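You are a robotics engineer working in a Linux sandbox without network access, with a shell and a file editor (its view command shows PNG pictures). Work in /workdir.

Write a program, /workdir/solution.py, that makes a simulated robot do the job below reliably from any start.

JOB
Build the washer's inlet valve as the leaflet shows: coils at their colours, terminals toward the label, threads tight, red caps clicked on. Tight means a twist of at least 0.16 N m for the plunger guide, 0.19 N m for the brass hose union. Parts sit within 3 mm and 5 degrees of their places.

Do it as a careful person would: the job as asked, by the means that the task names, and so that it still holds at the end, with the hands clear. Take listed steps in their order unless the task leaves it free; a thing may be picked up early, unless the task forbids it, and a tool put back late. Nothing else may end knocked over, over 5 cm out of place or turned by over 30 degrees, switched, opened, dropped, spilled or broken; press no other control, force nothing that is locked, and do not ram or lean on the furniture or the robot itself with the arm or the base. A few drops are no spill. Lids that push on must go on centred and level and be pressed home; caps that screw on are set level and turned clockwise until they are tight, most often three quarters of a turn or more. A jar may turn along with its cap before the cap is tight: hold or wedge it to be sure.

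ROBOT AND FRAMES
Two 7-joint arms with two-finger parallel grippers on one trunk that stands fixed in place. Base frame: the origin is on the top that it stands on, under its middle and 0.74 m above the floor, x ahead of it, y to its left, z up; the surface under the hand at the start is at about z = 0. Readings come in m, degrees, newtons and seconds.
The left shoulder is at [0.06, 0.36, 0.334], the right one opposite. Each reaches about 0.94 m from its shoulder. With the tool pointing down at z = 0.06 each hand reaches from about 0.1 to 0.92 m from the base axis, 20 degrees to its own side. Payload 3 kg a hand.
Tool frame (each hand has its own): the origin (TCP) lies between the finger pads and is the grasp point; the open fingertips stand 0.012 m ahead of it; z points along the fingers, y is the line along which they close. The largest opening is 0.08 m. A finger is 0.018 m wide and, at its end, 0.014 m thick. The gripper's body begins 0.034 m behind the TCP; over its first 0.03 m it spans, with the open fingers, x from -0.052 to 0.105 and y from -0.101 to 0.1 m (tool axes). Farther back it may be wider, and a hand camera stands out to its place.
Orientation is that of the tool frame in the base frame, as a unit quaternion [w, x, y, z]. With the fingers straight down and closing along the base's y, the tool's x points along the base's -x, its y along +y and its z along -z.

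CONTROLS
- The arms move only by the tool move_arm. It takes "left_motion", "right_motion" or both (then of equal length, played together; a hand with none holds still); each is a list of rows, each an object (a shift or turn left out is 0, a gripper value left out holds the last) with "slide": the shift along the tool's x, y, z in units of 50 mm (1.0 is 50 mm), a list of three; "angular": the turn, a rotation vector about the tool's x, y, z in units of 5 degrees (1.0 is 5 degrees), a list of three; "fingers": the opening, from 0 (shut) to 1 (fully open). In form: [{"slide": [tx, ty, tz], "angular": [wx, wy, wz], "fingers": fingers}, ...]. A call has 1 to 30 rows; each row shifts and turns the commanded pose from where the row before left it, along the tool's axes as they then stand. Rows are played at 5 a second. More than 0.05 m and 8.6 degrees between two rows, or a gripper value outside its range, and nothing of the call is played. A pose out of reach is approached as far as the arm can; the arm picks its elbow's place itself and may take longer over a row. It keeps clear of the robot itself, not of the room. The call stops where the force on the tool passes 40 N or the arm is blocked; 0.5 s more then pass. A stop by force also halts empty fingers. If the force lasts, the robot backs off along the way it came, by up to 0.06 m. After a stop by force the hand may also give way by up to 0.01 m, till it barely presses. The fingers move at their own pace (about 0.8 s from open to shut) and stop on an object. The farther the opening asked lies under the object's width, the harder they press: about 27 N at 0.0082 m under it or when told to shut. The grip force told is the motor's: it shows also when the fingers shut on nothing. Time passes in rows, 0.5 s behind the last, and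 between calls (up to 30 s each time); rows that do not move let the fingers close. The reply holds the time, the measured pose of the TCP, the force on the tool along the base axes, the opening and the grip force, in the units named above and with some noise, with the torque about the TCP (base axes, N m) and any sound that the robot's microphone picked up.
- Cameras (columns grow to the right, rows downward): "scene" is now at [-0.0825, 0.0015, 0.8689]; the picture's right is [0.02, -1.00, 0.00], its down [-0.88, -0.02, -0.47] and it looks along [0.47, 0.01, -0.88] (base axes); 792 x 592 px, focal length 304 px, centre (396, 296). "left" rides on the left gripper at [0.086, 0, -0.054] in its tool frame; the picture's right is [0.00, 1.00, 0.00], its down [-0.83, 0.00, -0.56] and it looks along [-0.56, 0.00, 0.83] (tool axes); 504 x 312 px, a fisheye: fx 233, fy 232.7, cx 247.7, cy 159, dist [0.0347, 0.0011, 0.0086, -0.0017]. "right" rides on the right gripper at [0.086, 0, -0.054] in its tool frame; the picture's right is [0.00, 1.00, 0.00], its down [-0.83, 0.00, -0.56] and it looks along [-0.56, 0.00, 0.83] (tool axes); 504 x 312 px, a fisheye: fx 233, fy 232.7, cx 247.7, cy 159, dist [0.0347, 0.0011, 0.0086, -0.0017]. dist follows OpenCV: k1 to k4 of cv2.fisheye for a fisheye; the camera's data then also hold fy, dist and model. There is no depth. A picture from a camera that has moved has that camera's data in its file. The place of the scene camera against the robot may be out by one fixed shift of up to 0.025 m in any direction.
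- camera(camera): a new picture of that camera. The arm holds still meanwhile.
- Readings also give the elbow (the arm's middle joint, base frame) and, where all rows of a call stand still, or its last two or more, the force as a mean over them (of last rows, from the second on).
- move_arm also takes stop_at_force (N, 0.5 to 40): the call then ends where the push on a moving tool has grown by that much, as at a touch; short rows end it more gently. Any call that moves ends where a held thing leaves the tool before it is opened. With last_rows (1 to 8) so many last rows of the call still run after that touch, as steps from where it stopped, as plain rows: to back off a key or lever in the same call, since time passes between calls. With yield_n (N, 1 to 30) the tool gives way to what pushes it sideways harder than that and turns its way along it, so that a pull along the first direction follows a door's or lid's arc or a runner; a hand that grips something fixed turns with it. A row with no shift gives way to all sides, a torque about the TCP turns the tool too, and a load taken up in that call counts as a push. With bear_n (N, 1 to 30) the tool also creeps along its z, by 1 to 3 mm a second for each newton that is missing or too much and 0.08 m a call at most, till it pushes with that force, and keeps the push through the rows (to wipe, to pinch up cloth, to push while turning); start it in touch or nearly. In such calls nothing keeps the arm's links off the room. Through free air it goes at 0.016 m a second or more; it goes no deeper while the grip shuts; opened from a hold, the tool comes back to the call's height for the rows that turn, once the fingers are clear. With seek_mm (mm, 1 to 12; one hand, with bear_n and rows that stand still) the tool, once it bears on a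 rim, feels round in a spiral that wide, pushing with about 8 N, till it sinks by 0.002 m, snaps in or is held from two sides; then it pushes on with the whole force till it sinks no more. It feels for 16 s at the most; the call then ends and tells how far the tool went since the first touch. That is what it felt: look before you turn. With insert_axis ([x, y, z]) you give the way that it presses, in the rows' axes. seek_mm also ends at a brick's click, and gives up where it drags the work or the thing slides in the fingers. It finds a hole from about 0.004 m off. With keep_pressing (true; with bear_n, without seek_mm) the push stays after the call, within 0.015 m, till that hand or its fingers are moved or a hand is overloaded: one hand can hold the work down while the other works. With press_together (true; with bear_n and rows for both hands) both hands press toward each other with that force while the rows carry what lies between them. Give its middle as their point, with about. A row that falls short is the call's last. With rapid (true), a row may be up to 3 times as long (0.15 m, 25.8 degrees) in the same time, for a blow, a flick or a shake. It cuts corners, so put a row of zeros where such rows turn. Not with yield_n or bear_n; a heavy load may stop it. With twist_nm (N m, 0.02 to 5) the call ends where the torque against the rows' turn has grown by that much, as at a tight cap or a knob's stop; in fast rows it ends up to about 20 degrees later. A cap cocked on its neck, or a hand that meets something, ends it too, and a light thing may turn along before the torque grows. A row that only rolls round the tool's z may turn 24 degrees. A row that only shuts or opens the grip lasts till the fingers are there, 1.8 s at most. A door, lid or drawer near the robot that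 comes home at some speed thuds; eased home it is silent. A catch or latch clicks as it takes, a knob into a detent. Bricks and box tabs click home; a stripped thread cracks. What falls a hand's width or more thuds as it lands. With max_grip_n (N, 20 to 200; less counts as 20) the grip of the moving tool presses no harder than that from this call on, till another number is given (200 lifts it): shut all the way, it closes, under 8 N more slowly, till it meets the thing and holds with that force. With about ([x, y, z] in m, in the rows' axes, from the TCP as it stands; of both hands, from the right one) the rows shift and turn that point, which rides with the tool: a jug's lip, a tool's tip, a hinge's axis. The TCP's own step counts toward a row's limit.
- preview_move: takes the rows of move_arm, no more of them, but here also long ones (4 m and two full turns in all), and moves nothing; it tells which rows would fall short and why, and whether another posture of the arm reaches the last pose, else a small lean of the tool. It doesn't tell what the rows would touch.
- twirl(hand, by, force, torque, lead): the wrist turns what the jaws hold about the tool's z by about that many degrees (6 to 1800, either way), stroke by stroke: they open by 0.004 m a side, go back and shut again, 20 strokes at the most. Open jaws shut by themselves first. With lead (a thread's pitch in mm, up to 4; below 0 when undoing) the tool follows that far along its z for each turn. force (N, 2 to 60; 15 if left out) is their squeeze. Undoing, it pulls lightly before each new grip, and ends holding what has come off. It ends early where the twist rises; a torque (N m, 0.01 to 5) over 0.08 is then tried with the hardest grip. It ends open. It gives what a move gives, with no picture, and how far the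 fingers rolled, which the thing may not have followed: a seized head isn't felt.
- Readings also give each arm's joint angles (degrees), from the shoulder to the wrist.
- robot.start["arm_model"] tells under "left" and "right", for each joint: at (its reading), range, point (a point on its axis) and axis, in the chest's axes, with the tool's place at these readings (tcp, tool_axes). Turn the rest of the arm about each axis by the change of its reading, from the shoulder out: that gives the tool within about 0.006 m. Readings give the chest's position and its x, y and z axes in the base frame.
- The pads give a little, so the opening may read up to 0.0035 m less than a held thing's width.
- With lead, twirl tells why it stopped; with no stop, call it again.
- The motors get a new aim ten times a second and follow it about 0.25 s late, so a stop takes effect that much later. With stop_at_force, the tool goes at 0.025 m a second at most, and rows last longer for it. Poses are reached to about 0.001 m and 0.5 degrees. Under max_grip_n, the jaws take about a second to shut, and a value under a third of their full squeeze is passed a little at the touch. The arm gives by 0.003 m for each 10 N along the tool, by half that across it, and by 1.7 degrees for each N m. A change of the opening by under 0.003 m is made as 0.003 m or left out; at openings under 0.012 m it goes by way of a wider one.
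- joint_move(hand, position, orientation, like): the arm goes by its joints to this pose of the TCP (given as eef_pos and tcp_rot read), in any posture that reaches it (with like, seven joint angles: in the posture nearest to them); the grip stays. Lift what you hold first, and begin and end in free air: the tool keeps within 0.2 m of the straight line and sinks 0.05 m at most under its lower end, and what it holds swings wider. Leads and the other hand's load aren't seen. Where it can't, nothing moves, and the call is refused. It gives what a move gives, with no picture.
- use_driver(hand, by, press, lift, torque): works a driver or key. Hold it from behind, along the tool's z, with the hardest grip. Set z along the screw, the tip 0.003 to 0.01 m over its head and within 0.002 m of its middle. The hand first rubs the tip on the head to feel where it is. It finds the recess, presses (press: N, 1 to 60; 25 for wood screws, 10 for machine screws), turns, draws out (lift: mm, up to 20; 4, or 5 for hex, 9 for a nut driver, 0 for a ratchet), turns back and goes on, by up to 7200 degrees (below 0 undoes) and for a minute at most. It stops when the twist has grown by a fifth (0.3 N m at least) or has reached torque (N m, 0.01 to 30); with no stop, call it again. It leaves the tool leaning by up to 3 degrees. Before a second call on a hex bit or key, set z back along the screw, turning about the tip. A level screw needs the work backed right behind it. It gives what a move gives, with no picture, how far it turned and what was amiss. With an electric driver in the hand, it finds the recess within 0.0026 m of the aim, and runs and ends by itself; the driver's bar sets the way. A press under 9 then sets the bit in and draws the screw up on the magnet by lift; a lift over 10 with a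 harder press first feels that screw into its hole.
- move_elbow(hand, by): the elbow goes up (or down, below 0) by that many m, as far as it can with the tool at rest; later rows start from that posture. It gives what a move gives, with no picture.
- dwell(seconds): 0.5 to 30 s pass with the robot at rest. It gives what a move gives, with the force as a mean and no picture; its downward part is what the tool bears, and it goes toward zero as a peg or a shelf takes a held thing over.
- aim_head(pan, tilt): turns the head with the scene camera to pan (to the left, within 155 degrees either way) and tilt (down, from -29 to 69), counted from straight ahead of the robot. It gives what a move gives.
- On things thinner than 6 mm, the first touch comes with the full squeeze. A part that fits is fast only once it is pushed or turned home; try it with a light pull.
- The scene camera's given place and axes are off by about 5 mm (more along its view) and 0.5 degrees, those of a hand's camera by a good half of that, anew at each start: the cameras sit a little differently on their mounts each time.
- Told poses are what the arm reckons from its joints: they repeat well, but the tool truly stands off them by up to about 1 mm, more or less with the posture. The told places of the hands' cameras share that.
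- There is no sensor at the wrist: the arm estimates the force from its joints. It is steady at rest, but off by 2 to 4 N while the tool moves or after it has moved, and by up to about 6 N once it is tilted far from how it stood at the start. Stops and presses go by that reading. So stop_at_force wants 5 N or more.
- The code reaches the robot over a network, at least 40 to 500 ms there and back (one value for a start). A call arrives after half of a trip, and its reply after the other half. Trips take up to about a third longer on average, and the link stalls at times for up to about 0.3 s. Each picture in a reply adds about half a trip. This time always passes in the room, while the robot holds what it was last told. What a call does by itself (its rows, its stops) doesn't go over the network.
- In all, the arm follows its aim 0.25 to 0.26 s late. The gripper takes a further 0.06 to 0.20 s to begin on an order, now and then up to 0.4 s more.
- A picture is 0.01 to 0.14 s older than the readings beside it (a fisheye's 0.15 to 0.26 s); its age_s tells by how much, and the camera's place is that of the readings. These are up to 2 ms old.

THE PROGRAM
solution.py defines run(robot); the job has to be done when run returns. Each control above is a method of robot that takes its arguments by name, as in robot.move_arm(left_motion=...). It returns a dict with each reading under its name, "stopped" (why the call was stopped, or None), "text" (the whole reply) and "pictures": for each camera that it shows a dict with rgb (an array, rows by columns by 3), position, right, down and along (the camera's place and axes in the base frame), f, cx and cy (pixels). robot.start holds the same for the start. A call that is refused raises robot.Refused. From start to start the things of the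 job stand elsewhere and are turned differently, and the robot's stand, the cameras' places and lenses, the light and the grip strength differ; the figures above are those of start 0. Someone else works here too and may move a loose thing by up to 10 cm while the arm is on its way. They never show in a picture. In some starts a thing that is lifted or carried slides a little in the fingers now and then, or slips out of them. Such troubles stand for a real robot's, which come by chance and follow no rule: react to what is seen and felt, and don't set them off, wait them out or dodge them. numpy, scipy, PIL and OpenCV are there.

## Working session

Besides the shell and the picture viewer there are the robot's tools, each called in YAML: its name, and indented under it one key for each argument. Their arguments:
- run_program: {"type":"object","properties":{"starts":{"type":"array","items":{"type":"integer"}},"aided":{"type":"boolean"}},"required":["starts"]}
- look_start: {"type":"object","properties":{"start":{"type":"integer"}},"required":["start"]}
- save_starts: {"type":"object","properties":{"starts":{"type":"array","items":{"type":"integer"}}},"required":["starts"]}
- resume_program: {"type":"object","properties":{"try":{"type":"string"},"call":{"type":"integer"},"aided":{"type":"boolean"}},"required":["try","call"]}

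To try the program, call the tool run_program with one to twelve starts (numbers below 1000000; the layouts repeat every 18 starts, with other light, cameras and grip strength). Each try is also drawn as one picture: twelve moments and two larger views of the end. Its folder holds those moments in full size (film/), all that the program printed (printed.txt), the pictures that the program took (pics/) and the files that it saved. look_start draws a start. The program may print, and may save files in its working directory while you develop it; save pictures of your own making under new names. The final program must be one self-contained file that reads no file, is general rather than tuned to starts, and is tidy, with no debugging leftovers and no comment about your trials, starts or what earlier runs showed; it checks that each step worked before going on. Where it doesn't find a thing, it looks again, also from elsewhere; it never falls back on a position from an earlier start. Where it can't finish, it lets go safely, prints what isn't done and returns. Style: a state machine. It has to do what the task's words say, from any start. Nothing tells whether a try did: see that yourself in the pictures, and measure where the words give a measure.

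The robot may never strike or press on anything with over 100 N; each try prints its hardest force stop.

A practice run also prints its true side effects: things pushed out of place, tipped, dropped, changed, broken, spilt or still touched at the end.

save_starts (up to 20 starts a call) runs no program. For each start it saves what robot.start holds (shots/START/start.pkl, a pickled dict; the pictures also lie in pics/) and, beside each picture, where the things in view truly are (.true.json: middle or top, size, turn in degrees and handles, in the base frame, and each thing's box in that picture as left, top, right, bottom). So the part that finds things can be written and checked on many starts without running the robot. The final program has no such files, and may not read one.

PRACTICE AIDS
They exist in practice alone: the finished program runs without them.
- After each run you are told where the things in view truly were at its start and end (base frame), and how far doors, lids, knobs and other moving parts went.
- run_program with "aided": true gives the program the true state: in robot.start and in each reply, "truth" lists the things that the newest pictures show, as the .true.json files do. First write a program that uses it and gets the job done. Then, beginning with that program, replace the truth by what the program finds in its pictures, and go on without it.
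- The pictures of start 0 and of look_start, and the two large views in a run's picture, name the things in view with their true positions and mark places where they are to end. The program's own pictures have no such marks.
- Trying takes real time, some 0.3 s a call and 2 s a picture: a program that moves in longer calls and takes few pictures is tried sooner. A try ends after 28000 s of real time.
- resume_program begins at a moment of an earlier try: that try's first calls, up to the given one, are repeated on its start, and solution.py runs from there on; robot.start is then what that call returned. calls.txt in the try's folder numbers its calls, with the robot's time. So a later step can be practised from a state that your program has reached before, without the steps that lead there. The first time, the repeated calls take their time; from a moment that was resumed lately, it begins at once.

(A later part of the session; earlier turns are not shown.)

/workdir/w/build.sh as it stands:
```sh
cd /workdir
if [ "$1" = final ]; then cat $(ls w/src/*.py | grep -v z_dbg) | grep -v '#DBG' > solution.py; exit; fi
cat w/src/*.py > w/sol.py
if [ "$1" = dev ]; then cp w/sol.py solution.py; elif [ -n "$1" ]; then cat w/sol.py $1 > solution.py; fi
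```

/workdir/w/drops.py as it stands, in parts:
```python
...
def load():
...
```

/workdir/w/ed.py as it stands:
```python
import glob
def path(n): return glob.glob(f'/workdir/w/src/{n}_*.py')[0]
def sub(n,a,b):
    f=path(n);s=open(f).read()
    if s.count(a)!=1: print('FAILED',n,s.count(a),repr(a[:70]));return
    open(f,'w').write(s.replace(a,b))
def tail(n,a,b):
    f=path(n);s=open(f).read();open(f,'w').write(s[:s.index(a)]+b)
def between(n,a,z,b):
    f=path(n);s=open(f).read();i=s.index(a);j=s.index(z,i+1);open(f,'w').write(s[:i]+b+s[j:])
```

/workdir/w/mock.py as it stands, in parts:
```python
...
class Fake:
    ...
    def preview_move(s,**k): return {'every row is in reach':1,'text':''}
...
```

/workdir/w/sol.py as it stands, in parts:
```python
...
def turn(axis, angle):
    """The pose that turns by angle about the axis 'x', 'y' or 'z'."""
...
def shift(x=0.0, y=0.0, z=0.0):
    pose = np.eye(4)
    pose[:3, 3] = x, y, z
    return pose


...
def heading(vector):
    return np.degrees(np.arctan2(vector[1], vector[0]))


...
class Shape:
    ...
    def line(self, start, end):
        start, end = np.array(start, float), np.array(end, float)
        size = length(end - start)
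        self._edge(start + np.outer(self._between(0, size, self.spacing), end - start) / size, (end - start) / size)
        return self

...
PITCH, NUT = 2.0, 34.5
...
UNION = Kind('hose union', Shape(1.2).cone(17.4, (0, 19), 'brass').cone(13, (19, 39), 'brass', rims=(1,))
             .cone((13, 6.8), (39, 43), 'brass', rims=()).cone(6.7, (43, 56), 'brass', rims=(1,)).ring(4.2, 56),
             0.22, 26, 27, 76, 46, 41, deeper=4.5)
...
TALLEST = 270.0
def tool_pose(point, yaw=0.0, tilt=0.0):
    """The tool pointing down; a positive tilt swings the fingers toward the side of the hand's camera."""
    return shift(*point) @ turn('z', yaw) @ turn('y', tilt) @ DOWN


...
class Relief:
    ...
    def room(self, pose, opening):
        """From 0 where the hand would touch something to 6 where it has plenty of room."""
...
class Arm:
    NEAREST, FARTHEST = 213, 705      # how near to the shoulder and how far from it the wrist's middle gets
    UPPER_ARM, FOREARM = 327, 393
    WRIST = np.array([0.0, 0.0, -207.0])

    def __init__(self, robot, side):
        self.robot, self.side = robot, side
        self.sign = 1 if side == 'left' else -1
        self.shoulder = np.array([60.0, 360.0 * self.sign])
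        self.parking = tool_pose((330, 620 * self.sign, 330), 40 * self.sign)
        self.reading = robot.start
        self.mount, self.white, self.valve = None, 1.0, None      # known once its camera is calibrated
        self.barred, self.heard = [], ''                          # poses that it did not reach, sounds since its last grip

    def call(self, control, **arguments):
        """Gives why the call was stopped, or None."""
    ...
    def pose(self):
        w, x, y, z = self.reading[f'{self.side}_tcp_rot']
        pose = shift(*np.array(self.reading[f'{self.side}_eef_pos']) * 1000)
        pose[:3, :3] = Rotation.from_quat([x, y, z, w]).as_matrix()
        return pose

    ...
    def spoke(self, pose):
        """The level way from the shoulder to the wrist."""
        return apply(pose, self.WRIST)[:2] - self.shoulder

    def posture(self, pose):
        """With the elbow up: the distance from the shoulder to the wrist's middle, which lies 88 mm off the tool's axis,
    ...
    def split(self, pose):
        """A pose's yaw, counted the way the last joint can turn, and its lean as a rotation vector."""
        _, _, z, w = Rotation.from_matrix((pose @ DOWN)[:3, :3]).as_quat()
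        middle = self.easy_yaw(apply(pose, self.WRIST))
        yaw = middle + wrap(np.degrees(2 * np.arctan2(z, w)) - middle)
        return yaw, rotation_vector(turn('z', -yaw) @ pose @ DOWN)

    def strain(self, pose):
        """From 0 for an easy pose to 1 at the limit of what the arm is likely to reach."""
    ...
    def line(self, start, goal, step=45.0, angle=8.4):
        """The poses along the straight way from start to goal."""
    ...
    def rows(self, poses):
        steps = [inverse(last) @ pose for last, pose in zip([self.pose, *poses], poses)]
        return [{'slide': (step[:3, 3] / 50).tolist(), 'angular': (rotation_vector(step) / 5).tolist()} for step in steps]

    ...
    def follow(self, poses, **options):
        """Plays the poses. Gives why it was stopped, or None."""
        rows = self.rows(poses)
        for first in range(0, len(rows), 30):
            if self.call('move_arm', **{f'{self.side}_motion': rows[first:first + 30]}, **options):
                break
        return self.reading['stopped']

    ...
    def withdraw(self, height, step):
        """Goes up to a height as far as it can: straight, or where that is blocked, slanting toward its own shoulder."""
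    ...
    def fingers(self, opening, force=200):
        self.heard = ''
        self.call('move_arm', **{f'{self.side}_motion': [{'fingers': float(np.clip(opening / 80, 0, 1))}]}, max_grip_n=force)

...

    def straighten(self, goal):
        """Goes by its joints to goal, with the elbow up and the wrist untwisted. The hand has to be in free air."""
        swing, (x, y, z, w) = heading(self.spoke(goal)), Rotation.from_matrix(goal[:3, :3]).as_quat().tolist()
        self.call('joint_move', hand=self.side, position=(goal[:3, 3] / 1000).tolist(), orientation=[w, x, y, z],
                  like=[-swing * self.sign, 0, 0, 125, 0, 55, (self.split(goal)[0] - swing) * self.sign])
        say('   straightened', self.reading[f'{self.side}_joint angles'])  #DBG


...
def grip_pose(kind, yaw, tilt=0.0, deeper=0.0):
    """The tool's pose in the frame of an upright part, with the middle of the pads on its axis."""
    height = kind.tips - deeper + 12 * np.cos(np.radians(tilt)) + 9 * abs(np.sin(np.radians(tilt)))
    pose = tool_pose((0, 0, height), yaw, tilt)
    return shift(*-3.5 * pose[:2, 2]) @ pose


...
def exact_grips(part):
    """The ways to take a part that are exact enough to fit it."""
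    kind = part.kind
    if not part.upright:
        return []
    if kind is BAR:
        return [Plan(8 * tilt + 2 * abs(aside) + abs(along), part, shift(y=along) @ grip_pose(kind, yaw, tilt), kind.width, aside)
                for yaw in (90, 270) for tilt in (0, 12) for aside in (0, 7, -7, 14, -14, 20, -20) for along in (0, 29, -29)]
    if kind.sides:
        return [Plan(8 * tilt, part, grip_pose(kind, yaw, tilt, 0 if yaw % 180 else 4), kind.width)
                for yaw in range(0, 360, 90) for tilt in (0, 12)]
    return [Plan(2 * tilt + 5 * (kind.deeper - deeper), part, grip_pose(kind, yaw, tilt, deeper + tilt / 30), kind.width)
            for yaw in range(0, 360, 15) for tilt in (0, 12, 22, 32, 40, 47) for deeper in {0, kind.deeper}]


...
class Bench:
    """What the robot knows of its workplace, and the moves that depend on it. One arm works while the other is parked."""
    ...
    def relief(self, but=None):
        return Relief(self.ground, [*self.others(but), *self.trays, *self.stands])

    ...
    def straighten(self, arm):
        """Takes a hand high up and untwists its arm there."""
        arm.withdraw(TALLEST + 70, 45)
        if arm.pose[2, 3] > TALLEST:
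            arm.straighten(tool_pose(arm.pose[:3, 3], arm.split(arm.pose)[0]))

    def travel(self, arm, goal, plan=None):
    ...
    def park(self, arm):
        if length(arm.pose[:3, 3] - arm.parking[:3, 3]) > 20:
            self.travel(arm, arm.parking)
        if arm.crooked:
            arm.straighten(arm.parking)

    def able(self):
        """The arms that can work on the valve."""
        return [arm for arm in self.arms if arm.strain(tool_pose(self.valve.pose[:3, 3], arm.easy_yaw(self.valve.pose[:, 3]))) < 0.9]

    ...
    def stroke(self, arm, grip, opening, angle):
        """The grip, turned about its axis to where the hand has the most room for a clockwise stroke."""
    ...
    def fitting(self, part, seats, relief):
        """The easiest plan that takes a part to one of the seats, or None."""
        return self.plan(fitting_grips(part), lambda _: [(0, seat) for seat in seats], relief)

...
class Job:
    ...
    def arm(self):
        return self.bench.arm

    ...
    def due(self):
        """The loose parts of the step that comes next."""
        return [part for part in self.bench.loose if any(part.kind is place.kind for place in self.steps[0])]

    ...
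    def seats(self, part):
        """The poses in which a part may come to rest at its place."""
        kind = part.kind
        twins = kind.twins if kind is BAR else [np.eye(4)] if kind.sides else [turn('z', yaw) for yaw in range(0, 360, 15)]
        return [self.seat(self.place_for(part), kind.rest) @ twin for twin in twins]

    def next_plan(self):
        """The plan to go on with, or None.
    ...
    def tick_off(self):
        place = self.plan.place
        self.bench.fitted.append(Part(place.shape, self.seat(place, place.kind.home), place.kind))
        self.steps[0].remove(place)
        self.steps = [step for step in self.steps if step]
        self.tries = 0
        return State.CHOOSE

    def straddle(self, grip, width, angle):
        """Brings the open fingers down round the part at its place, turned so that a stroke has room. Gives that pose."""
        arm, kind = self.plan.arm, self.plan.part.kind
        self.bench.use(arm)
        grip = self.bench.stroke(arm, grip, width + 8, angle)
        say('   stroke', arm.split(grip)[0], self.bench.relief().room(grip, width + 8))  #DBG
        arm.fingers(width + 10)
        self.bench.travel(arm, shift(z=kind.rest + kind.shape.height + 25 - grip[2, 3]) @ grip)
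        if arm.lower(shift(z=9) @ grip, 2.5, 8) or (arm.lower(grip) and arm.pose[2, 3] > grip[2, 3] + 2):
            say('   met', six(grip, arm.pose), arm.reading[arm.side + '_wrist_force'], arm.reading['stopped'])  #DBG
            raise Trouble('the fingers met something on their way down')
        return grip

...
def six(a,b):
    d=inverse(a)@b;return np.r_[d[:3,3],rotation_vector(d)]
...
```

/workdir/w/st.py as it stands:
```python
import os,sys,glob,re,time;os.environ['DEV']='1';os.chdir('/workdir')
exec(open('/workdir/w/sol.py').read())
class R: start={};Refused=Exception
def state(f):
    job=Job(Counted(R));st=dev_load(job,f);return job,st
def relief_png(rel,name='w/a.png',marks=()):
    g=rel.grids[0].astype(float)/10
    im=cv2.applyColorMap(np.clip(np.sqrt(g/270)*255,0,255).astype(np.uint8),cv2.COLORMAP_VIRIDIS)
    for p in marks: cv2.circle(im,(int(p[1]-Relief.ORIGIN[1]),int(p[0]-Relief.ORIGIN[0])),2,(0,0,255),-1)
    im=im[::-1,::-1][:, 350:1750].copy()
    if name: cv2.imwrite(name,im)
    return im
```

```bash
cd /workdir; free -g | head -2; uptime; tail -n 8 runs/054_start46/log.txt | cut -c1-220; tail -n 4 runs/054_start46/calls.txt; cat runs/054_start46/printed.txt; ls -la --time-style=full-iso runs/054_start46 | awk '{print $7,$9}' | sort | tail -8; for s in 41 42 43 44 45 47 49 51 52; do echo $s $(stat -c %y runs/054_start$s/ground.npz runs/054_start$s/log.txt runs/054_start$s/film.png| cut -c12-19); done; ls runs | tail -14
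```

```text
               total        used        free      shared  buff/cache   available
Mem:               3           0           3           0           0           3
 12:19:34 up 18:57,  0 users,  load average: 0.47, 1.24, 2.01
survey ['blue', 'yellow', 'green'] [] 97.80
== [47] clamp bar t98 left cost 63 at [472.4  73.6  14. ] lean 0>0 yaw -99>-105 tilt -0>-0 aside -7 to [210.3  72.5   0. ] q3 35.80
   locate [(0.92, array([-0.3,  0.4,  0. ,  0. ,  0. , -0.1]))] []
   grasp 0.89 refit [ 0.2 -0.1  0.1  0.   0.  -0. ] off [ 7.2 -0.   0.4 -0.1 -0.2  0.2]
   width 27.30 28.40 29.10
   in hand 0.88 0.83 [ 0.9  1.  -0.2  0.  -0.3 -0.2] 27.30 28.20
   in hand 0.90 0.87 [ 0.2  0.  -0.1 -0.   0.  -0.1] 27.30 28.10
   touch -0.17 [ 0.  -1.1] [-0.2, 0.7, -0.8] True 
63 139.2 s move_arm
64 141.4 s move_arm
65 143.3 s move_arm
66 145.3 s move_arm
10:18:33.672747811 dbg_001_grasp.jpg
10:18:36.933098449 dbg_002_hand.jpg
10:18:41.784743749 pics
10:18:41.919587530 dbg_003_hand.jpg
10:18:44.644040723 log.txt
10:18:46.543129529 st_66.pkl
10:20:58.924047142 film
10:20:59.020047147 .
41 10:18:39 10:47:00 00:00:00
42 10:18:31 10:50:28 00:00:00
43 10:18:43 10:43:02 00:00:00
44 10:17:37 10:46:35 00:00:00
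45 10:17:51 10:47:07 00:00:00
47 10:17:49 10:51:13 00:00:00
49 10:18:24 10:47:14 00:00:00
51 10:17:57 12:09:28 00:00:00
52 10:21:39 12:17:59 00:00:00
052_start40
053_start35
054_start41
054_start42
054_start43
054_start44
054_start45
054_start46
054_start47
054_start48
054_start49
054_start50
054_start51
054_start52
```

```bash
cd /workdir; for s in 51 52; do echo "#### $s"; grep '^==\|^!!' runs/054_start$s/log.txt | cut -c1-190 | tail -14; done; grep -h 'STOP' runs/054_start*/log.txt | cut -c1-200
```

```text
#### 51
== [421] plunger guide t1160 right cost 0 at [ 232.6 -709.     4. ] lean 0>0 yaw -75>-75 tilt -0>-0 aside 0 to [ 363.7 -558.4   49. ] q3 -19.20
== [512] yellow coil t1429 right cost 7 at [ 326.9 -777.1    4. ] lean 0>0 yaw 83>90 tilt -0>-0 aside 0 to [ 363.6 -500.4   63. ] q3 -127.20
== [535] green coil t1473 right cost 9 at [ 174.9 -772.7    4. ] lean 0>0 yaw -88>-90 tilt -0>-0 aside 0 to [ 363.7 -558.4   63. ] q3 -108.80
== [567] blue coil t1536 right cost 32 at [ 250.8 -775.     4. ] lean 0>0 yaw -84>-90 tilt -0>-0 aside 0 to [ 363.4 -442.4   63. ] q3 -91.00
== [590] clamp bar t1580 right cost 15 at [ 196.8 -864.7    0. ] lean 0>0 yaw 0>90 tilt -0>-0 aside 0 to [ 363.6 -500.4   89. ] q3 -96.80
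== [615] red cap t1627 right cost 28 at [ 372.3 -773.7    4. ] lean 0>0 yaw 15>15 tilt 12>12 aside 0 to [ 363.2 -398.4   94. ] q3 -111.20
== [637] red cap t1666 right cost 22 at [ 366.3 -713.2    4. ] lean 0>0 yaw -30>-30 tilt -0>-0 aside 0 to [ 363.9 -602.4   94. ] q3 -100.80
== [661] flow limiter t1710 right cost 8 at [ 368.8 -231.2    4. ] lean 0>0 yaw -30>-30 tilt -0>-0 aside 0 to [ 392.8 -272.8    4. ] q3 -93.70
== [691] flow limiter t1832 right cost 6 at [ 389.3 -267.4    4.8] lean 0>0 yaw 120>120 tilt -0>-0 aside 0 to [ 430.9 -291.4    4.8] q3 -63.30
== [720] flow limiter t1954 right cost 6 at [ 428.6 -288.7    4.5] lean 0>0 yaw 30>30 tilt -0>-0 aside 0 to [ 387.1 -264.7    4.5] q3 -71.80
== [750] flow limiter t2075 right cost 8 at [ 387.8 -265.7    4.6] lean 0>0 yaw 90>90 tilt -0>-0 aside 0 to [ 434.2 -278.1    4.6] q3 -67.50
== [779] flow limiter t2200 right cost 5 at [ 431.  -276.8    4.8] lean 0>0 yaw 90>90 tilt -0>-0 aside 0 to [ 418.6 -323.2    4.8] q3 -112.00
== [808] flow limiter t2322 right cost 21 at [ 418.5 -321.6    4.7] lean 0>0 yaw 90>90 tilt -0>-0 aside 0 to [ 418.5 -273.6    4.7] q3 -111.50
== [839] flow limiter t2450 right cost 8 at [ 419.7 -273.9    4.7] lean 0>0 yaw 60>60 tilt -0>-0 aside 0 to [ 378.1 -249.9    4.7] q3 -30.80
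#### 52
!! LOCATE: the blue coil is no longer where it was
== [569] blue coil t1639 right cost 31 at [ 260.7 -744.     4.6] lean 0>0 yaw 81>90 tilt -0>-0 aside 0 to [ 364.5 -442.6   63. ] q3 -75.00
== [592] clamp bar t1686 right cost 7 at [ 437.  -721.1    0. ] lean 0>0 yaw 75>90 tilt -0>-0 aside 0 to [ 364.6 -500.6   89. ] q3 -93.40
== [614] red cap t1727 right cost 29 at [ 328.7 -795.7    4. ] lean 0>0 yaw -15>-15 tilt 12>12 aside 0 to [ 364.4 -398.6   94. ] q3 -93.30
== [638] red cap t1774 right cost 8 at [ 338.9 -735.9    4. ] lean 0>0 yaw -15>-15 tilt -0>-0 aside 0 to [ 364.7 -602.6   94. ] q3 -96.10
== [663] flow limiter t1820 right cost 27 at [ 353.6 -240.4    4. ] lean 0>0 yaw -30>-30 tilt -0>-0 aside 0 to [ 387.5 -274.3    4. ] q3 -91.30
== [692] flow limiter t1948 right cost 11 at [ 383.7 -270.8    4.7] lean 0>0 yaw 30>30 tilt -0>-0 aside 0 to [ 425.3 -294.8    4.7] q3 -97.00
== [726] flow limiter t2089 right cost 191 at [ 422.4 -290.1    6.4] lean 10>0 yaw 120>-3 tilt -0>10 aside 0 to [ 302.6 -500.7   36. ] q3 132.80
!! GRASP: the fingers have not shut on the flow limiter as they should
== [757] flow limiter t2185 right cost 11 at [ 423.9 -294.4    4.9] lean 0>0 yaw 90>90 tilt -0>-0 aside 0 to [ 382.3 -270.4    4.9] q3 78.80
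== [787] flow limiter t2316 right cost 21 at [ 384.4 -270.6    4.8] lean 0>0 yaw 60>60 tilt -0>-0 aside 0 to [ 360.4 -229.1    4.8] q3 78.10
== [817] flow limiter t2438 right cost 22 at [ 364.5 -233.1    5. ] lean 0>0 yaw 120>120 tilt -0>-0 aside 0 to [ 377.  -279.5    5. ] q3 76.80
== [848] flow limiter t2576 right cost 14 at [ 376.  -273.9    4.9] lean 0>0 yaw 120>120 tilt -0>-0 aside 0 to [ 424.  -273.9    4.9] q3 82.30
== [878] flow limiter t2704 right cost 9 at [ 420.3 -272.7    4.8] lean 0>0 yaw 90>90 tilt -0>-0 aside 0 to [ 420.3 -320.7    4.8] q3 71.70
   STOP move_arm ['left_motion'] stopped in row 14 (left hand): the held thing left the tool; the commanded pose is now the measured one [-0.7, -2.1, -0.8]
   STOP move_arm ['right_motion', 'max_grip_n'] stopped in row 1 (right hand): the force on the tool passed its limit at 40 N (the readings are from after the stop); the commanded pose is now the meas
   STOP move_arm ['right_motion', 'max_grip_n'] stopped in row 1 (right hand): the force on the tool passed its limit at 40 N (the readings are from after the stop); the commanded pose is now the meas
   STOP move_arm ['right_motion', 'bear_n', 'insert_axis', 'seek_mm'] stopped in row 10 (right hand): the force on the tool passed its limit at 40 N (the readings are from after the stop); the command
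```

```bash
cd /workdir; grep '^==\|^!!' runs/051_start34/log.txt | cut -c1-190 | tail -5; for d in runs/0*_start15 runs/0*_start16 runs/0*_start33; do echo $d; grep '^== .*\(limiter\|strainer\|union\)' $d/log.txt 2>/dev/null| cut -c1-190 | head -5; done; sed -n '/^== \[661/,/^== \[720/p' runs/054_start51/log.txt | cut -c1-200
```

```text
== [522] blue coil t1168 right cost 31 at [ 211.8 -762.3    4. ] lean 0>0 yaw 82>90 tilt -0>-0 aside 0 to [ 365.1 -441.3   63. ] q3 -49.30
== [545] clamp bar t1208 right cost 7 at [ 425.  -731.8    0. ] lean 0>0 yaw 75>90 tilt -0>-0 aside 0 to [ 364.9 -499.3   89. ] q3 -41.30
== [567] red cap t1244 right cost 28 at [ 339.7 -734.8    4. ] lean 0>0 yaw 15>15 tilt 12>12 aside 0 to [ 365.2 -397.3   94. ] q3 -50.40
== [591] red cap t1283 right cost 1 at [ 329.1 -794.6    4. ] lean 0>0 yaw -15>-15 tilt -0>-0 aside 0 to [ 364.7 -601.3   94. ] q3 -44.20
== [615] flow limiter t1323 right cost 27 at [ 354.  -239.6    4. ] lean 0>0 yaw 30>30 tilt -0>-0 aside 0 to [ 387.9 -273.5    4. ] q3 -67.70
runs/008_start15
runs/019_start15
runs/022_start15
runs/030_start15
runs/034_start15
runs/035_start15
runs/036_start15
runs/037_start15
runs/019_start16
runs/040_start16
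runs/051_start33
== [661] flow limiter t1710 right cost 8 at [ 368.8 -231.2    4. ] lean 0>0 yaw -30>-30 tilt -0>-0 aside 0 to [ 392.8 -272.8    4. ] q3 -93.70
   locate [(0.85, array([ 0.2, -0.7,  0. ,  0. ,  0. ,  0. ]))] []
   drag [-0.2  0.2  0.3  0.3  0.1  0. ] stopped in row 19 (right hand): the force on the tool changed by as much as was asked; the commanded pose now lies on the row's line, as far along as the tool g
   drag [-40.7 -23.4   0.    0.3   0.1   0. ] None [-0.2, 1.4, 3.6]
[671]
search flow limiter [ 392.8 -272.8    4. ] 0.45@[ 389. -268.   17.]/1 0.09@[ 389. -257.   14.]/91 0.05@[ 376. -265.   13.]/92 0.03@[ 394. -282.   16.]/61 0.03@[ 405. -392.   20.]/86
   confirm 0.56@[ 389.3 -267.4   17.3]/0 0.25@[ 389.8 -267.6   16.5]/178 0.56@[ 389.3 -267.4   17.3]/0 0.22@[ 389.2 -268.    18. ]/62 0.23@[ 391.7 -269.4   11.9]/90 0.25@[ 389.4 -267.4   17.2]/180 0.3
== [691] flow limiter t1832 right cost 6 at [ 389.3 -267.4    4.8] lean 0>0 yaw 120>120 tilt -0>-0 aside 0 to [ 430.9 -291.4    4.8] q3 -63.30
   locate [(0.84, array([-0.1, -0.5,  0. ,  0. ,  0. ,  0. ]))] []
   drag [-1.  -0.2  0.7  0.3  0.3  0.4] None [1.5, 0.0, -1.4]
   drag [ 40.5 -24.    1.    0.3   0.2   0.4] None [0.2, 1.5, 2.8]
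[701]
search flow limiter [ 430.9 -291.4    4.8] 0.57@[ 428. -289.   17.]/0 0.13@[ 430. -301.   18.]/62 0.09@[ 417. -288.   12.]/90 0.03@[ 436. -273.   17.]/58 0.00@[ 395. -398.   19.]/91
   confirm 0.54@[ 428.6 -288.7   17. ]/0 0.30@[ 429.4 -289.6   16.2]/175 0.54@[ 428.6 -288.7   17. ]/0 0.25@[ 431.2 -291.1   18.5]/62 0.29@[ 430.1 -284.8   12.9]/91 0.30@[ 429.4 -289.6   16.2]/175 0.3
== [720] flow limiter t1954 right cost 6 at [ 428.6 -288.7    4.5] lean 0>0 yaw 30>30 tilt -0>-0 aside 0 to [ 387.1 -264.7    4.5] q3 -71.80
```

```bash
cd /workdir; cat > w/t50.py <<'E'
exec(open('/workdir/w/st.py').read())
job,st=state(sys.argv[1]);b=job.bench
part=job.due()[0];print(part.kind.name,part.pose[:3,3],[ (p.kind.name,p.pose[:3,3].round()) for p in b.loose])
rel=b.relief(part);arm=b.able()[0];print([a.side for a in b.able()],len(arm.barred))
seat=job.seats(part)[0]
for tilt in (0,12,22,32,40,47):
    print(tilt,'seat room',''.join(str(rel.room(seat@grip_pose(part.kind,y,tilt,tilt/30),part.kind.width+6)) for y in range(0,360,15)),
      'strain',''.join(str(min(9,int(9*max(arm.strain(seat@grip_pose(part.kind,y,tilt)),arm.strain(shift(z=40)@seat@grip_pose(part.kind,y,tilt)))))) for y in range(0,360,15)),
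      'take room',''.join(str(rel.room(part.pose@grip_pose(part.kind,y,tilt,tilt/30),part.kind.width+10)) for y in range(0,360,15)),
      'strain',''.join(str(min(9,int(9*arm.strain(part.pose@grip_pose(part.kind,y,tilt))))) for y in range(0,360,15)))
t=time.time();p=b.fitting(part,job.seats(part),rel);print(p and p.cost,time.time()-t)
E
python3 w/t50.py runs/054_start51/st_661.pkl; python3 w/t50.py runs/054_start52/st_663.pkl
```

```text
flow limiter [ 368.8 -231.2    4. ] [('flow limiter', array([ 369., -231.,    4.])), ('strainer', array([ 401., -304.,    4.])), ('hose union', array([ 420., -241.,    4.]))]
['right'] 0
0 seat room 640000000004640000000004 strain 999999999999999999999999 take room 666634346666666634346666 strain 000000000000247999974200
12 seat room 000000000136664000000000 strain 568999999999999999865444 take room 653313366666666643323466 strain 000000000134457999963100
22 seat room 000000000046664000000000 strain 013799999999999997310000 take room 110001466666666653000111 strain 000000000248999999752000
32 seat room 000000000046664000000000 strain 000389999999999983000000 take room 000001466666666663000000 strain 000000000269999999641000
40 seat room 000000000056665000000000 strain 000069999999999950000000 take room 000000466666666664000000 strain 000000000179999998631000
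47 seat room 000000000066666000000000 strain 000039999999999930000000 take room 000001566666666561000000 strain 000000000079999998530000
None 0.5368738174438477
flow limiter [ 353.6 -240.4    4. ] [('flow limiter', array([ 354., -240.,    4.])), ('strainer', array([ 402., -304.,    4.])), ('hose union', array([ 406., -238.,    4.]))]
['right'] 0
0 seat room 640000000004640000000004 strain 999999999999999999999999 take room 666663435666666663435666 strain 222222222222257999974222
12 seat room 000000000146663100000000 strain 568999999999999999865444 take room 665332436666666664423346 strain 000000013456777999863000
22 seat room 000000000046663000000000 strain 013699999999999996310000 take room 112000246666666665400021 strain 000000002579999999752000
32 seat room 000000000046664000000000 strain 000389999999999983000000 take room 000000246666666666400000 strain 000000000479999999631000
40 seat room 000000000056665000000000 strain 000059999999999950000000 take room 000000256666666466400000 strain 000000000389999998530000
47 seat room 000000000066666000000000 strain 000039999999999930000000 take room 000000166666666052000000 strain 000000000279999997520000
None 0.5129616260528564
```

```bash
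cd /workdir; cat > w/r_reach.py <<'E'
def run(robot):
    b=Bench(robot);arm=b.arms[0];b.ground=115.0
    b.park(b.arms[1])
    def rep(n,goal): print(n,six(goal,arm.pose).round(1),np.round(arm.reading['right_joint angles']),arm.reading['stopped'],f'{arm.strain(goal):.2f}')
    def pv(poses): 
        r=robot.preview_move(right_motion=arm.rows(poses[::1+len(poses)//25]+poses[-1:]));print('   pv',r['text'][:260])
    for name,start in (('front',tool_pose((420,-500,330),0)),('side',tool_pose((250,-720,330),-60)),('inner',tool_pose((380,-240,330),0))):
        arm.follow(arm.line(arm.pose,shift(z=340-arm.pose[2,3])@arm.pose))
        arm.straighten(start);rep(name,start)
        for yaw in (0,):
            for goal in (tool_pose((302,-500,160),yaw,12),tool_pose((302,-500,160),yaw,0),tool_pose((302,-500,110),yaw,0),tool_pose((302,-500,70),yaw,0),tool_pose((302,-500,70),yaw-40,0),tool_pose((302,-500,70),yaw+40,0),tool_pose((302,-500,130),yaw,0),tool_pose((302,-500,130),yaw,6),tool_pose((302,-500,70),yaw,6),tool_pose((302,-500,170),yaw,6)):
                way=arm.line(arm.pose,goal,20)+[goal]*2
                pv(way);arm.follow(way);rep(goal[:3,3],goal)
E
bash w/build.sh w/r_reach.py
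```

```text
(no output)
```

run_program:
  starts: [15]
  aided: true

```text
start 15: the program ran to its end; ended at 89 s after 70 calls; force stops 0; side effects: none; picture: runs/055_start15/film.png
truly, at the start (base frame, m): rubber diaphragm middle [0.227, -0.205, 0.011], turned 80.0 degrees; steel plunger middle [0.235, -0.273, 0.021], turned 80.0 degrees; blue coil middle [0.245, -0.776, 0.017], turned -84.0 degrees; rubber diaphragm middle [0.272, -0.213, 0.011], turned 80.0 degrees; steel plunger middle [0.284, -0.282, 0.021], turned 80.0 degrees; yellow coil middle [0.321, -0.777, 0.017], turned -98.0 degrees; rubber diaphragm middle [0.318, -0.221, 0.011], turned 80.0 degrees; steel plunger middle [0.333, -0.291, 0.021], turned 80.0 degrees; green coil middle [0.169, -0.773, 0.017], turned -88.0 degrees; clamp bar middle [0.471, -0.526, 0.017], turned -92.0 degrees; flow limiter middle [0.37, -0.23, 0.017], turned 80.0 degrees; mesh strainer middle [0.402, -0.303, 0.015], turned 80.0 degrees; plunger guide middle [0.167, -0.707, 0.033], turned 88.0 degrees; plunger guide middle [0.233, -0.709, 0.033], turned 88.0 degrees; plunger guide middle [0.299, -0.712, 0.033], turned 88.0 degrees; push cap middle [0.367, -0.714, 0.012], turned 88.0 degrees
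truly, at the end (base frame, m): rubber diaphragm middle [0.227, -0.205, 0.011], turned 80.0 degrees; steel plunger middle [0.235, -0.273, 0.021], turned 80.0 degrees; blue coil middle [0.245, -0.776, 0.017], turned -84.0 degrees; rubber diaphragm middle [0.272, -0.213, 0.011], turned 80.0 degrees; steel plunger middle [0.284, -0.282, 0.021], turned 80.0 degrees; yellow coil middle [0.321, -0.777, 0.017], turned -98.0 degrees; rubber diaphragm middle [0.318, -0.221, 0.011], turned 80.0 degrees; steel plunger middle [0.333, -0.291, 0.021], turned 80.0 degrees; green coil middle [0.169, -0.773, 0.017], turned -88.0 degrees; clamp bar middle [0.471, -0.526, 0.017], turned -92.0 degrees; flow limiter middle [0.37, -0.23, 0.017], turned 80.0 degrees; mesh strainer middle [0.402, -0.303, 0.015], turned 80.0 degrees; plunger guide middle [0.167, -0.707, 0.033], turned 88.0 degrees; plunger guide middle [0.233, -0.709, 0.033], turned 88.0 degrees; plunger guide middle [0.299, -0.712, 0.033], turned 88.0 degrees; push cap middle [0.367, -0.714, 0.012], turned 88.0 degrees
.  55. -45.] None 1.26
   pv every row is in reach
[ 302. -500.   70.] [-0.8  0.1 -0.1 -0.1 -0.   0.2] [ -99.  -58.  100.  168.   92.   56. -125.] None 1.26
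   pv every row is in reach
[ 302. -500.  130.] [ 0.3  0.1  0.1  0.2 -0.2 -0.1] [-89. -63.  83. 171.  78.  64. -79.] None 1.43
   pv every row is in reach
[ 302. -500.  130.] [-0.1 -0.4 -0.6  0.2  0.3 -0.2] [-91. -63.  84. 168.  71.  66. -75.] None 1.04
   pv every row is in reach
[ 302. -500.   70.] [-0.   0.7  0.2 -0.2 -0.   0.3] [-100.  -60.  100.  166.   84.   59.  -80.] None 0.93
   pv every row is in reach
[ 302. -500.  170.] [ 0.1 -0.2  0.  -0.1 -0.2 -0.2] [-88. -66.  74. 168.  63.  72. -74.] None 0.93
inner [ 0.   0.2 -0.5  0.  -0.2  0.1] [ 20. -38.   1. 154.   0.  63.  20.] None 0.00
   pv every row is in reach
[ 302. -500.  160.] [-0.7 -0.2  0.5  0.   0.2 -0.3] [ -6. -24. -26. 169. -23.  46. -11.] None 0.55
   pv every row is in reach
[ 302. -500.  160.] [ 1.1  0.1 -0.8 -0.1 -0.1  0.2] [ 12. -43. -58. 174. -52.  46.   4.] None 1.37
   pv every row is in reach
[ 302. -500.  110.] [-0.3  0.   0.1 -0.1  0.1  0.1] [ 18. -24. -66. 174. -54.  27.   5.] None 1.41
   pv right hand would fall short: row 1, 2 (row 1: the arm would meet the robot's body; short by 0.01 m and 0.0 degrees; another posture of the arm reaches the last pose)
[ 302. -500.   70.] [ -0.3  -0.1 -29.8  -0.1   0.1   0.2] [ 20. -19. -67. 174. -51.  22.   4.] None 1.26
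   pv right hand would fall short: row 2, 3, 4, 5 (row 2: the arm would meet the robot's body; short by 0.003 m and 4.0 degrees; another posture of the arm reaches the last pose)
[ 302. -500.   70.] [ -0.2  -0.1 -20.7   0.2  -0.1 -28.1] [ 21. -13. -66. 174. -48.  17.  14.] None 1.26
   pv right hand would fall short: row 1, 2, 3, 4, 5, 6, 7 (row 1: the arm would meet the robot's body; short by 0.003 m and 7.0 degrees; another posture of the arm reaches the last pose)
[ 302. -500.   70.] [  0.1  -0.2 -20.4   0.2   0.1  51.8] [ 21. -13. -66. 174. -48.  17.  14.] None 1.26
   pv every row is in reach
[ 302. -500.  130.] [-0.2 -0.3 -0.5  0.   0.   0. ] [ 15. -32. -62. 174. -54.  35.   5.] None 1.43
   pv every row is in reach
[ 302. -500.  130.] [-0.3  0.1  0.5  0.   0.2  0. ] [ 19. -30. -61. 171. -48.  41.   4.] None 1.04
   pv every row is in reach
[ 302. -500.   70.] [ 0.1 -0.4 -0.5 -0.1 -0.   0.1] [ 43.  -6. -81. 172. -34.  17.  -5.] None 0.93
   pv every row is in reach
[ 302. -500.  170.] [ 0.7  0.3 -0.3 -0.1 -0.   0.1] [ 14. -41. -54. 170. -46.  53.   4.] None 0.93
```

```bash
cd /workdir; grep -v 'pv every' runs/055_start15/printed.txt | cut -c1-200 | head -40; python3 - <<'E'
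import pickle
S=pickle.load(open('shots/4/start.pkl','rb'))
for j in S['arm_model']['right']['joints'] if 'joints' in S['arm_model']['right'] else [S['arm_model']['right']]: print(j)
E
```

```text
front [-0.3  0.4 -0.1  0.1  0.1 -0. ] [-22. -28.   0. 147.   0.  61. -21.] None 0.00
[ 302. -500.  160.] [-0.5  0.2  0.4 -0.1  0.1 -0.1] [-27. -22.  -1. 170.  -9.  44. -21.] None 0.55
[ 302. -500.  160.] [ 0.2 -0.1 -0.2  0.   0.1  0.1] [ 18. -48. -64. 172. -59.  52.   9.] None 1.37
   pv right hand would fall short: row 3 (row 3: the arm would meet the robot's body; short by 0.016 m and 0.0 degrees; another posture of the arm reaches the last pose)
[ 302. -500.  110.] [ -0.8  -0.1 -15.8  -0.2  -0.2   0. ] [ 16. -31. -64. 174. -55.  34.   6.] None 1.41
   pv right hand would fall short: row 1, 2, 3 (row 1: the arm would meet the robot's body; short by 0.019 m and 0.0 degrees; another posture of the arm reaches the last pose)
[ 302. -500.   70.] [ -0.8  -0.3 -55.9  -0.2  -0.2   0. ] [ 16. -31. -64. 174. -56.  34.   6.] None 1.26
   pv right hand would fall short: row 1, 2, 3, 4, 5 (row 1: the arm would meet the robot's body; short by 0.011 m and 8.0 degrees; another posture of the arm reaches the last pose)
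[ 302. -500.   70.] [ -0.8   0.3 -55.9  -0.3  -0.1 -40. ] [ 16. -31. -64. 174. -56.  34.   6.] None 1.26
   pv right hand would fall short: row 1, 2, 3, 4, 5 (row 1: the arm would meet the robot's body; short by 0.011 m and 8.0 degrees; another posture of the arm reaches the last pose)
[ 302. -500.   70.] [ -0.4  -0.7 -55.9  -0.1  -0.3  40. ] [ 16. -31. -64. 174. -56.  34.   6.] None 1.26
[ 302. -500.  130.] [ 0.8  0.3 -0.1  0.2 -0.1 -0. ] [ 16. -34. -64. 174. -56.  36.   7.] None 1.43
[ 302. -500.  130.] [-0.5 -0.1  0.3  0.3 -0.   0. ] [ 20. -31. -63. 171. -50.  42.   6.] None 1.04
[ 302. -500.   70.] [ 0.8  0.3 -0.2 -0.5 -0.  -0.1] [ 46.  -8. -86. 171. -38.  18.  -2.] None 0.93
[ 302. -500.  170.] [-0.1  0.2  0.3  0.1  0.1 -0.1] [ 16. -41. -55. 170. -47.  54.   4.] None 0.93
side [ 0.3 -0.5  0.  -0.1 -0.1 -0.2] [-61. -24.  -1. 144.  -1.  60.  -2.] None 0.00
[ 302. -500.  160.] [-0.6 -0.1 -0.5  0.1  0.2  0.2] [-36. -23.  10. 170.  -3.  44. -25.] None 0.55
[ 302. -500.  160.] [-0.3  0.   0.4 -0.1  0.   0. ] [-86. -65.  75. 171.  71.  68. -76.] None 1.37
[ 302. -500.  110.] [-0.1  0.5  0.1 -0.1  0.   0. ] [-92. -60.  88. 170.  82.  61. -80.] None 1.41
[ 302. -500.   70.] [ 0.2 -0.3 -0.2 -0.1  0.   0. ] [-99. -58. 100. 168.  92.  57. -85.] None 1.26
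[ 302. -500.   70.] [-0.4 -0.3 -0.1 -0.  -0.1 -0.2] [-99. -57. 100. 168.  92.  55. -45.] None 1.26
[ 302. -500.   70.] [-0.8  0.1 -0.1 -0.1 -0.   0.2] [ -99.  -58.  100.  168.   92.   56. -125.] None 1.26
[ 302. -500.  130.] [ 0.3  0.1  0.1  0.2 -0.2 -0.1] [-89. -63.  83. 171.  78.  64. -79.] None 1.43
[ 302. -500.  130.] [-0.1 -0.4 -0.6  0.2  0.3 -0.2] [-91. -63.  84. 168.  71.  66. -75.] None 1.04
[ 302. -500.   70.] [-0.   0.7  0.2 -0.2 -0.   0.3] [-100.  -60.  100.  166.   84.   59.  -80.] None 0.93
[ 302. -500.  170.] [ 0.1 -0.2  0.  -0.1 -0.2 -0.2] [-88. -66.  74. 168.  63.  72. -74.] None 0.93
inner [ 0.   0.2 -0.5  0.  -0.2  0.1] [ 20. -38.   1. 154.   0.  63.  20.] None 0.00
[ 302. -500.  160.] [-0.7 -0.2  0.5  0.   0.2 -0.3] [ -6. -24. -26. 169. -23.  46. -11.] None 0.55
[ 302. -500.  160.] [ 1.1  0.1 -0.8 -0.1 -0.1  0.2] [ 12. -43. -58. 174. -52.  46.   4.] None 1.37
[ 302. -500.  110.] [-0.3  0.   0.1 -0.1  0.1  0.1] [ 18. -24. -66. 174. -54.  27.   5.] None 1.41
   pv right hand would fall short: row 1, 2 (row 1: the arm would meet the robot's body; short by 0.01 m and 0.0 degrees; another posture of the arm reaches the last pose)
[ 302. -500.   70.] [ -0.3  -0.1 -29.8  -0.1   0.1   0.2] [ 20. -19. -67. 174. -51.  22.   4.] None 1.26
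   pv right hand would fall short: row 2, 3, 4, 5 (row 2: the arm would meet the robot's body; short by 0.003 m and 4.0 degrees; another posture of the arm reaches the last pose)
[ 302. -500.   70.] [ -0.2  -0.1 -20.7   0.2  -0.1 -28.1] [ 21. -13. -66. 174. -48.  17.  14.] None 1.26
   pv right hand would fall short: row 1, 2, 3, 4, 5, 6, 7 (row 1: the arm would meet the robot's body; short by 0.003 m and 7.0 degrees; another posture of the arm reaches the last pose)
[ 302. -500.   70.] [  0.1  -0.2 -20.4   0.2   0.1  51.8] [ 21. -13. -66. 174. -48.  17.  14.] None 1.26
[ 302. -500.  130.] [-0.2 -0.3 -0.5  0.   0.   0. ] [ 15. -32. -62. 174. -54.  35.   5.] None 1.43
[ 302. -500.  130.] [-0.3  0.1  0.5  0.   0.2  0. ] [ 19. -30. -61. 171. -48.  41.   4.] None 1.04
[ 302. -500.   70.] [ 0.1 -0.4 -0.5 -0.1 -0.   0.1] [ 43.  -6. -81. 172. -34.  17.  -5.] None 0.93
[ 302. -500.  170.] [ 0.7  0.3 -0.3 -0.1 -0.   0.1] [ 14. -41. -54. 170. -46.  53.   4.] None 0.93
{'at': [1.8, -14.49, 0.71, 127.13, 0.24, 67.32, 2.33], 'range': [[-164.0, 164.0], [-99.0, 99.0], [-164.0, 164.0], [6.0, 174.0], [-164.0, 164.0], [-33.0, 179.0], [-209.0, 119.0]], 'point': [[0.06, -0.36, 0.0], [0.06, -0.36, 0.0], [-0.019, -0.3625, 0.306], [0.0608, -0.359, 0.3266], [0.4466, -0.3424, 0.255], [0.4466, -0.3424, 0.255], [0.5346, -0.3386, 0.148]], 'axis': [[0.0, 0.0, 1.0], [-0.0315, 0.9995, 0.0], [-0.2501, -0.0079, 0.9682], [-0.0435, 0.9991, -0.0031], [0.9221, 0.0389, -0.3849], [-0.0419, 0.9991, 0.0007], [0.0007, 0.0007, -1.0]], 'slides': [False, False, False, False, False, False, False], 'tcp': [0.5346, -0.3386, 0.048], 'tool_axes': [[-1.0, -0.0013, -0.0007], [-0.0013, 1.0, 0.0007], [0.0007, 0.0007, -1.0]]}
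```

```bash
cd /workdir/w; python3 - <<'E'
from ed import *
sub('f','''    WRIST = np.array([0.0, 0.0, -207.0])
''','''    WRIST = np.array([0.0, 0.0, -207.0])
    ELBOW_UP, ELBOW_ASIDE = (0, 0, 0, 125, 0, 55, 0), (-55, -62, 80, 165, 75, 65, -50)      # postures for a hand straight ahead
''')
sub('f','''    def straighten(self, goal):
        """Goes by its joints to goal, with the elbow up and the wrist untwisted. The hand has to be in free air."""
        swing, (x, y, z, w) = heading(self.spoke(goal)), Rotation.from_matrix(goal[:3, :3]).as_quat().tolist()
        self.call('joint_move', hand=self.side, position=(goal[:3, 3] / 1000).tolist(), orientation=[w, x, y, z],
                  like=[-swing * self.sign, 0, 0, 125, 0, 55, (self.split(goal)[0] - swing) * self.sign])
''','''    def rearrange(self, goal, posture=ELBOW_UP):
        """Goes by its joints to goal, in that posture. The hand has to be in free air."""
        swing, (x, y, z, w) = heading(self.spoke(goal)), Rotation.from_matrix(goal[:3, :3]).as_quat().tolist()
        like = posture + self.sign * np.array([-swing, 0, 0, 0, 0, 0, self.split(goal)[0] - swing])
        self.call('joint_move', hand=self.side, position=(goal[:3, 3] / 1000).tolist(), orientation=[w, x, y, z], like=like.tolist())
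''')
sub('h','''            arm.straighten(tool_pose(arm.pose[:3, 3], arm.split(arm.pose)[0]))
''','''            arm.rearrange(tool_pose(arm.pose[:3, 3], arm.split(arm.pose)[0]))

    def swing_elbow(self, arm, goal):
        """Swings the elbow aside, high over a goal, if the goal is too near the shoulder to be reached with the elbow up."""
        joints = arm.reading[f'{arm.side}_joint angles']
        if arm.posture(goal)[0] < arm.NEAREST and not (joints[1] < -45 and joints[2] > 60):
            arm.withdraw(TALLEST + 70, 45)
            if arm.pose[2, 3] > TALLEST:
                arm.rearrange(shift(z=arm.pose[2, 3] - goal[2, 3]) @ goal, arm.ELBOW_ASIDE)
''')
sub('h','arm.straighten(arm.parking)','arm.rearrange(arm.parking)')
sub('h','for tilt in (0, 12, 22, 32, 40, 47) for deeper in {0, kind.deeper}]','for tilt in (0, 8, 12, 22, 32, 40, 47) for deeper in {0, kind.deeper}]')
sub('i','''        arm.fingers(width + 10)
        self.bench.travel(arm, shift(z=kind.rest''','''        arm.fingers(width + 10)
        self.bench.swing_elbow(arm, grip)
        self.bench.travel(arm, shift(z=kind.rest''')
sub('z','>7000','>2900')
E
cd ..; bash w/build.sh; cat > w/t51.py <<'E'
exec(open('/workdir/w/st.py').read())
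job,st=state(sys.argv[1]);b=job.bench;arm=b.able()[0]
while job.steps:
    p=job.plan=job.next_plan();k=p.part.kind;put=p.target@p.grip
    print(k.name,f'{p.cost:.0f}',p.place is not None,'yaw',arm.split(p.take)[0].round(),arm.split(put)[0].round(),'tilt',np.degrees(np.arcsin(put[2,0])).round(),'room',b.relief(p.part).room(put,k.width+6),'strain %.2f %.2f'%(arm.strain(put),arm.strain(shift(z=40)@put)))
    b.loose.remove(p.part)
    if k is UNION:
        for g,w,a in((job.seat(p.place,k.rest)@grip_pose(k,0),k.width,80),(job.seat(p.place,k.home)@tool_pose((0,0,k.shape.height-31)),NUT,30)):
            s=b.stroke(arm,g,w+8,a);print(' stroke',arm.split(s)[0].round(),s[2,3],''.join(str(b.relief().room(g@turn('z',r),w+8)) for r in range(0,360,10)),arm.posture(s)[0])
    job.tick_off()
E
python3 w/t51.py runs/054_start51/st_661.pkl; python3 w/t51.py runs/054_start52/st_663.pkl; grep -B6 -A4 'STOP.*40 N' runs/054_start5[12]/log.txt runs/054_start43/log.txt | cut -c6-210
```

```text
flow limiter 86 True yaw 0.0 0.0 tilt 8.0 room 4 strain 0.79 0.90
strainer 61 True yaw -75.0 -45.0 tilt 12.0 room 6 strain 0.49 0.54
hose union 42 True yaw -45.0 -45.0 tilt 12.0 room 6 strain 0.50 0.54
 stroke 30.0 85.0 666666210011266666666666210011266666 196.03092019775852
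 stroke 10.0 66.0 653000000000000035653000000000000035 200.96049779391961
flow limiter 83 True yaw 0.0 0.0 tilt 8.0 room 4 strain 0.77 0.88
strainer 60 True yaw -75.0 -45.0 tilt 12.0 room 6 strain 0.48 0.52
hose union 42 True yaw -45.0 -45.0 tilt 12.0 room 6 strain 0.48 0.52
 stroke 50.0 85.0 666666211001266666666666211001266666 196.93117178995766
 stroke 10.0 66.0 653000000000000035653000000000000035 201.83876342904458
054_start51/log.txt-   locate [(0.94, array([0.4, 0.3, 0. , 0. , 0. , 0. ]))] []
054_start51/log.txt-   grasp 0.89 refit [ 0.1 -0.3  0.4  0.   0.  -0. ] off [20.2  0.1  0.6  0.2  0.2 -0. ]
054_start51/log.txt-   width 27.40 28.40 30.50
054_start51/log.txt-   in hand 0.90 0.82 [-0.   0.6  0.1  0.  -0.4  0.2] 27.40 30.90
054_start51/log.txt-   in hand 0.94 0.89 [ 0.6 -0.8 -0.9  0.   0.  -0. ] 27.40 31.30
054_start51/log.txt-   touch -0.40 [0.1 0.2] [-0.8, 0.7, 1.7] False 
054_start51/log.txt:   STOP move_arm ['right_motion', 'max_grip_n'] stopped in row 1 (right hand): the force on the tool passed its limit at 40 N (the readings are from after the stop); the commanded pose 
054_start51/log.txt-== [68] diaphragm t167 right cost 36 at [ 316.1 -222.     4. ] lean 0>0 yaw 0>-45 tilt 12>12 aside 0 to [ 363.4 -442.4   46. ] q3 -8.50
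054_start51/log.txt-   locate [(0.87, array([0.7, 0.3, 0. , 0. , 0. , 0. ]))] []
054_start51/log.txt-   grasp 0.78 refit [-0.2  0.1  0.2  0.   0.   0. ] off [ 0.1 -0.2 -0.3  0.2 -0.2  0.1]
054_start51/log.txt-   width 12.90 15.50 1.80

054_start52/log.txt-   width 15.70 15.70 19.50
054_start52/log.txt-   in hand 0.43 0.27 [ 1.2  0.1 -0.4  0.  -0.8 -0. ] 15.70 19.30
054_start52/log.txt-   in hand 0.48 0.28 [ 0.9  0.  -0.2 -0.   0.3  0. ] 15.70 19.70
054_start52/log.txt-   valve [ 0.2 -0.3 -0.1  0.   0.  -0.1]
054_start52/log.txt-   touch 15.87 [-0.5 -0.4] [-0.6, -1.8, -0.6] True 
054_start52/log.txt-   in hand 0.44 0.27 [ 0.6  0.   0.  -0.   0.7 -0. ] 15.70 19.80
054_start52/log.txt:   STOP move_arm ['right_motion', 'bear_n', 'insert_axis', 'seek_mm'] stopped in row 10 (right hand): the force on the tool passed its limit at 40 N (the readings are from after the sto
054_start52/log.txt-   seek -2.31 [0.3 1.6] stopped in row 10 (right hand): the force on the tool passed its limit at 40 N (the readings are from after the stop); the commanded pose is now the measured one
054_start52/log.txt-   check 0.48 0.30 [-0.1  0.2 -1.4  0.   0.   0. ]
054_start52/log.txt-[339]
054_start52/log.txt-   stroke 130.01 6

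054_start43/log.txt-   locate [(0.93, array([-0.3,  0.9,  0. ,  0. ,  0. , -0. ]))] []
054_start43/log.txt-   grasp 0.86 refit [-0.1  0.  -0.1  0.   0.  -0. ] off [ 7.4 -0.4 -0.2  0.3  0.2 -0.3]
054_start43/log.txt-   width 27.40 28.40 31.30
054_start43/log.txt-   in hand 0.87 0.74 [ 0.1  0.7 -0.  -0.  -0.4  0. ] 27.40 31.20
054_start43/log.txt-   in hand 0.89 0.79 [-0.5  0.2 -0.1 -0.  -0.1  0. ] 27.40 31.40
054_start43/log.txt-   touch 0.01 [0.1 0.3] [-0.8, -1.8, 6.2] False 
054_start43/log.txt:   STOP move_arm ['right_motion', 'max_grip_n'] stopped in row 1 (right hand): the force on the tool passed its limit at 40 N (the readings are from after the stop); the commanded pose 
054_start43/log.txt-== [69] diaphragm t165 right cost 68 at [271.  256.9   4. ] lean 0>0 yaw 60>60 tilt -0>-0 aside 0 to [364.5  58.5  46. ] q3 17.40
054_start43/log.txt-   locate [(0.84, array([-0., -0.,  0.,  0.,  0.,  0.]))] []
054_start43/log.txt-   grasp 0.75 refit [-0.4 -0.6  0.9  0.   0.   0. ] off [ 0.2 -0.7  1.4  0.3 -0.2 -0.1]
054_start43/log.txt-   width 12.70 15.50 1.90
```

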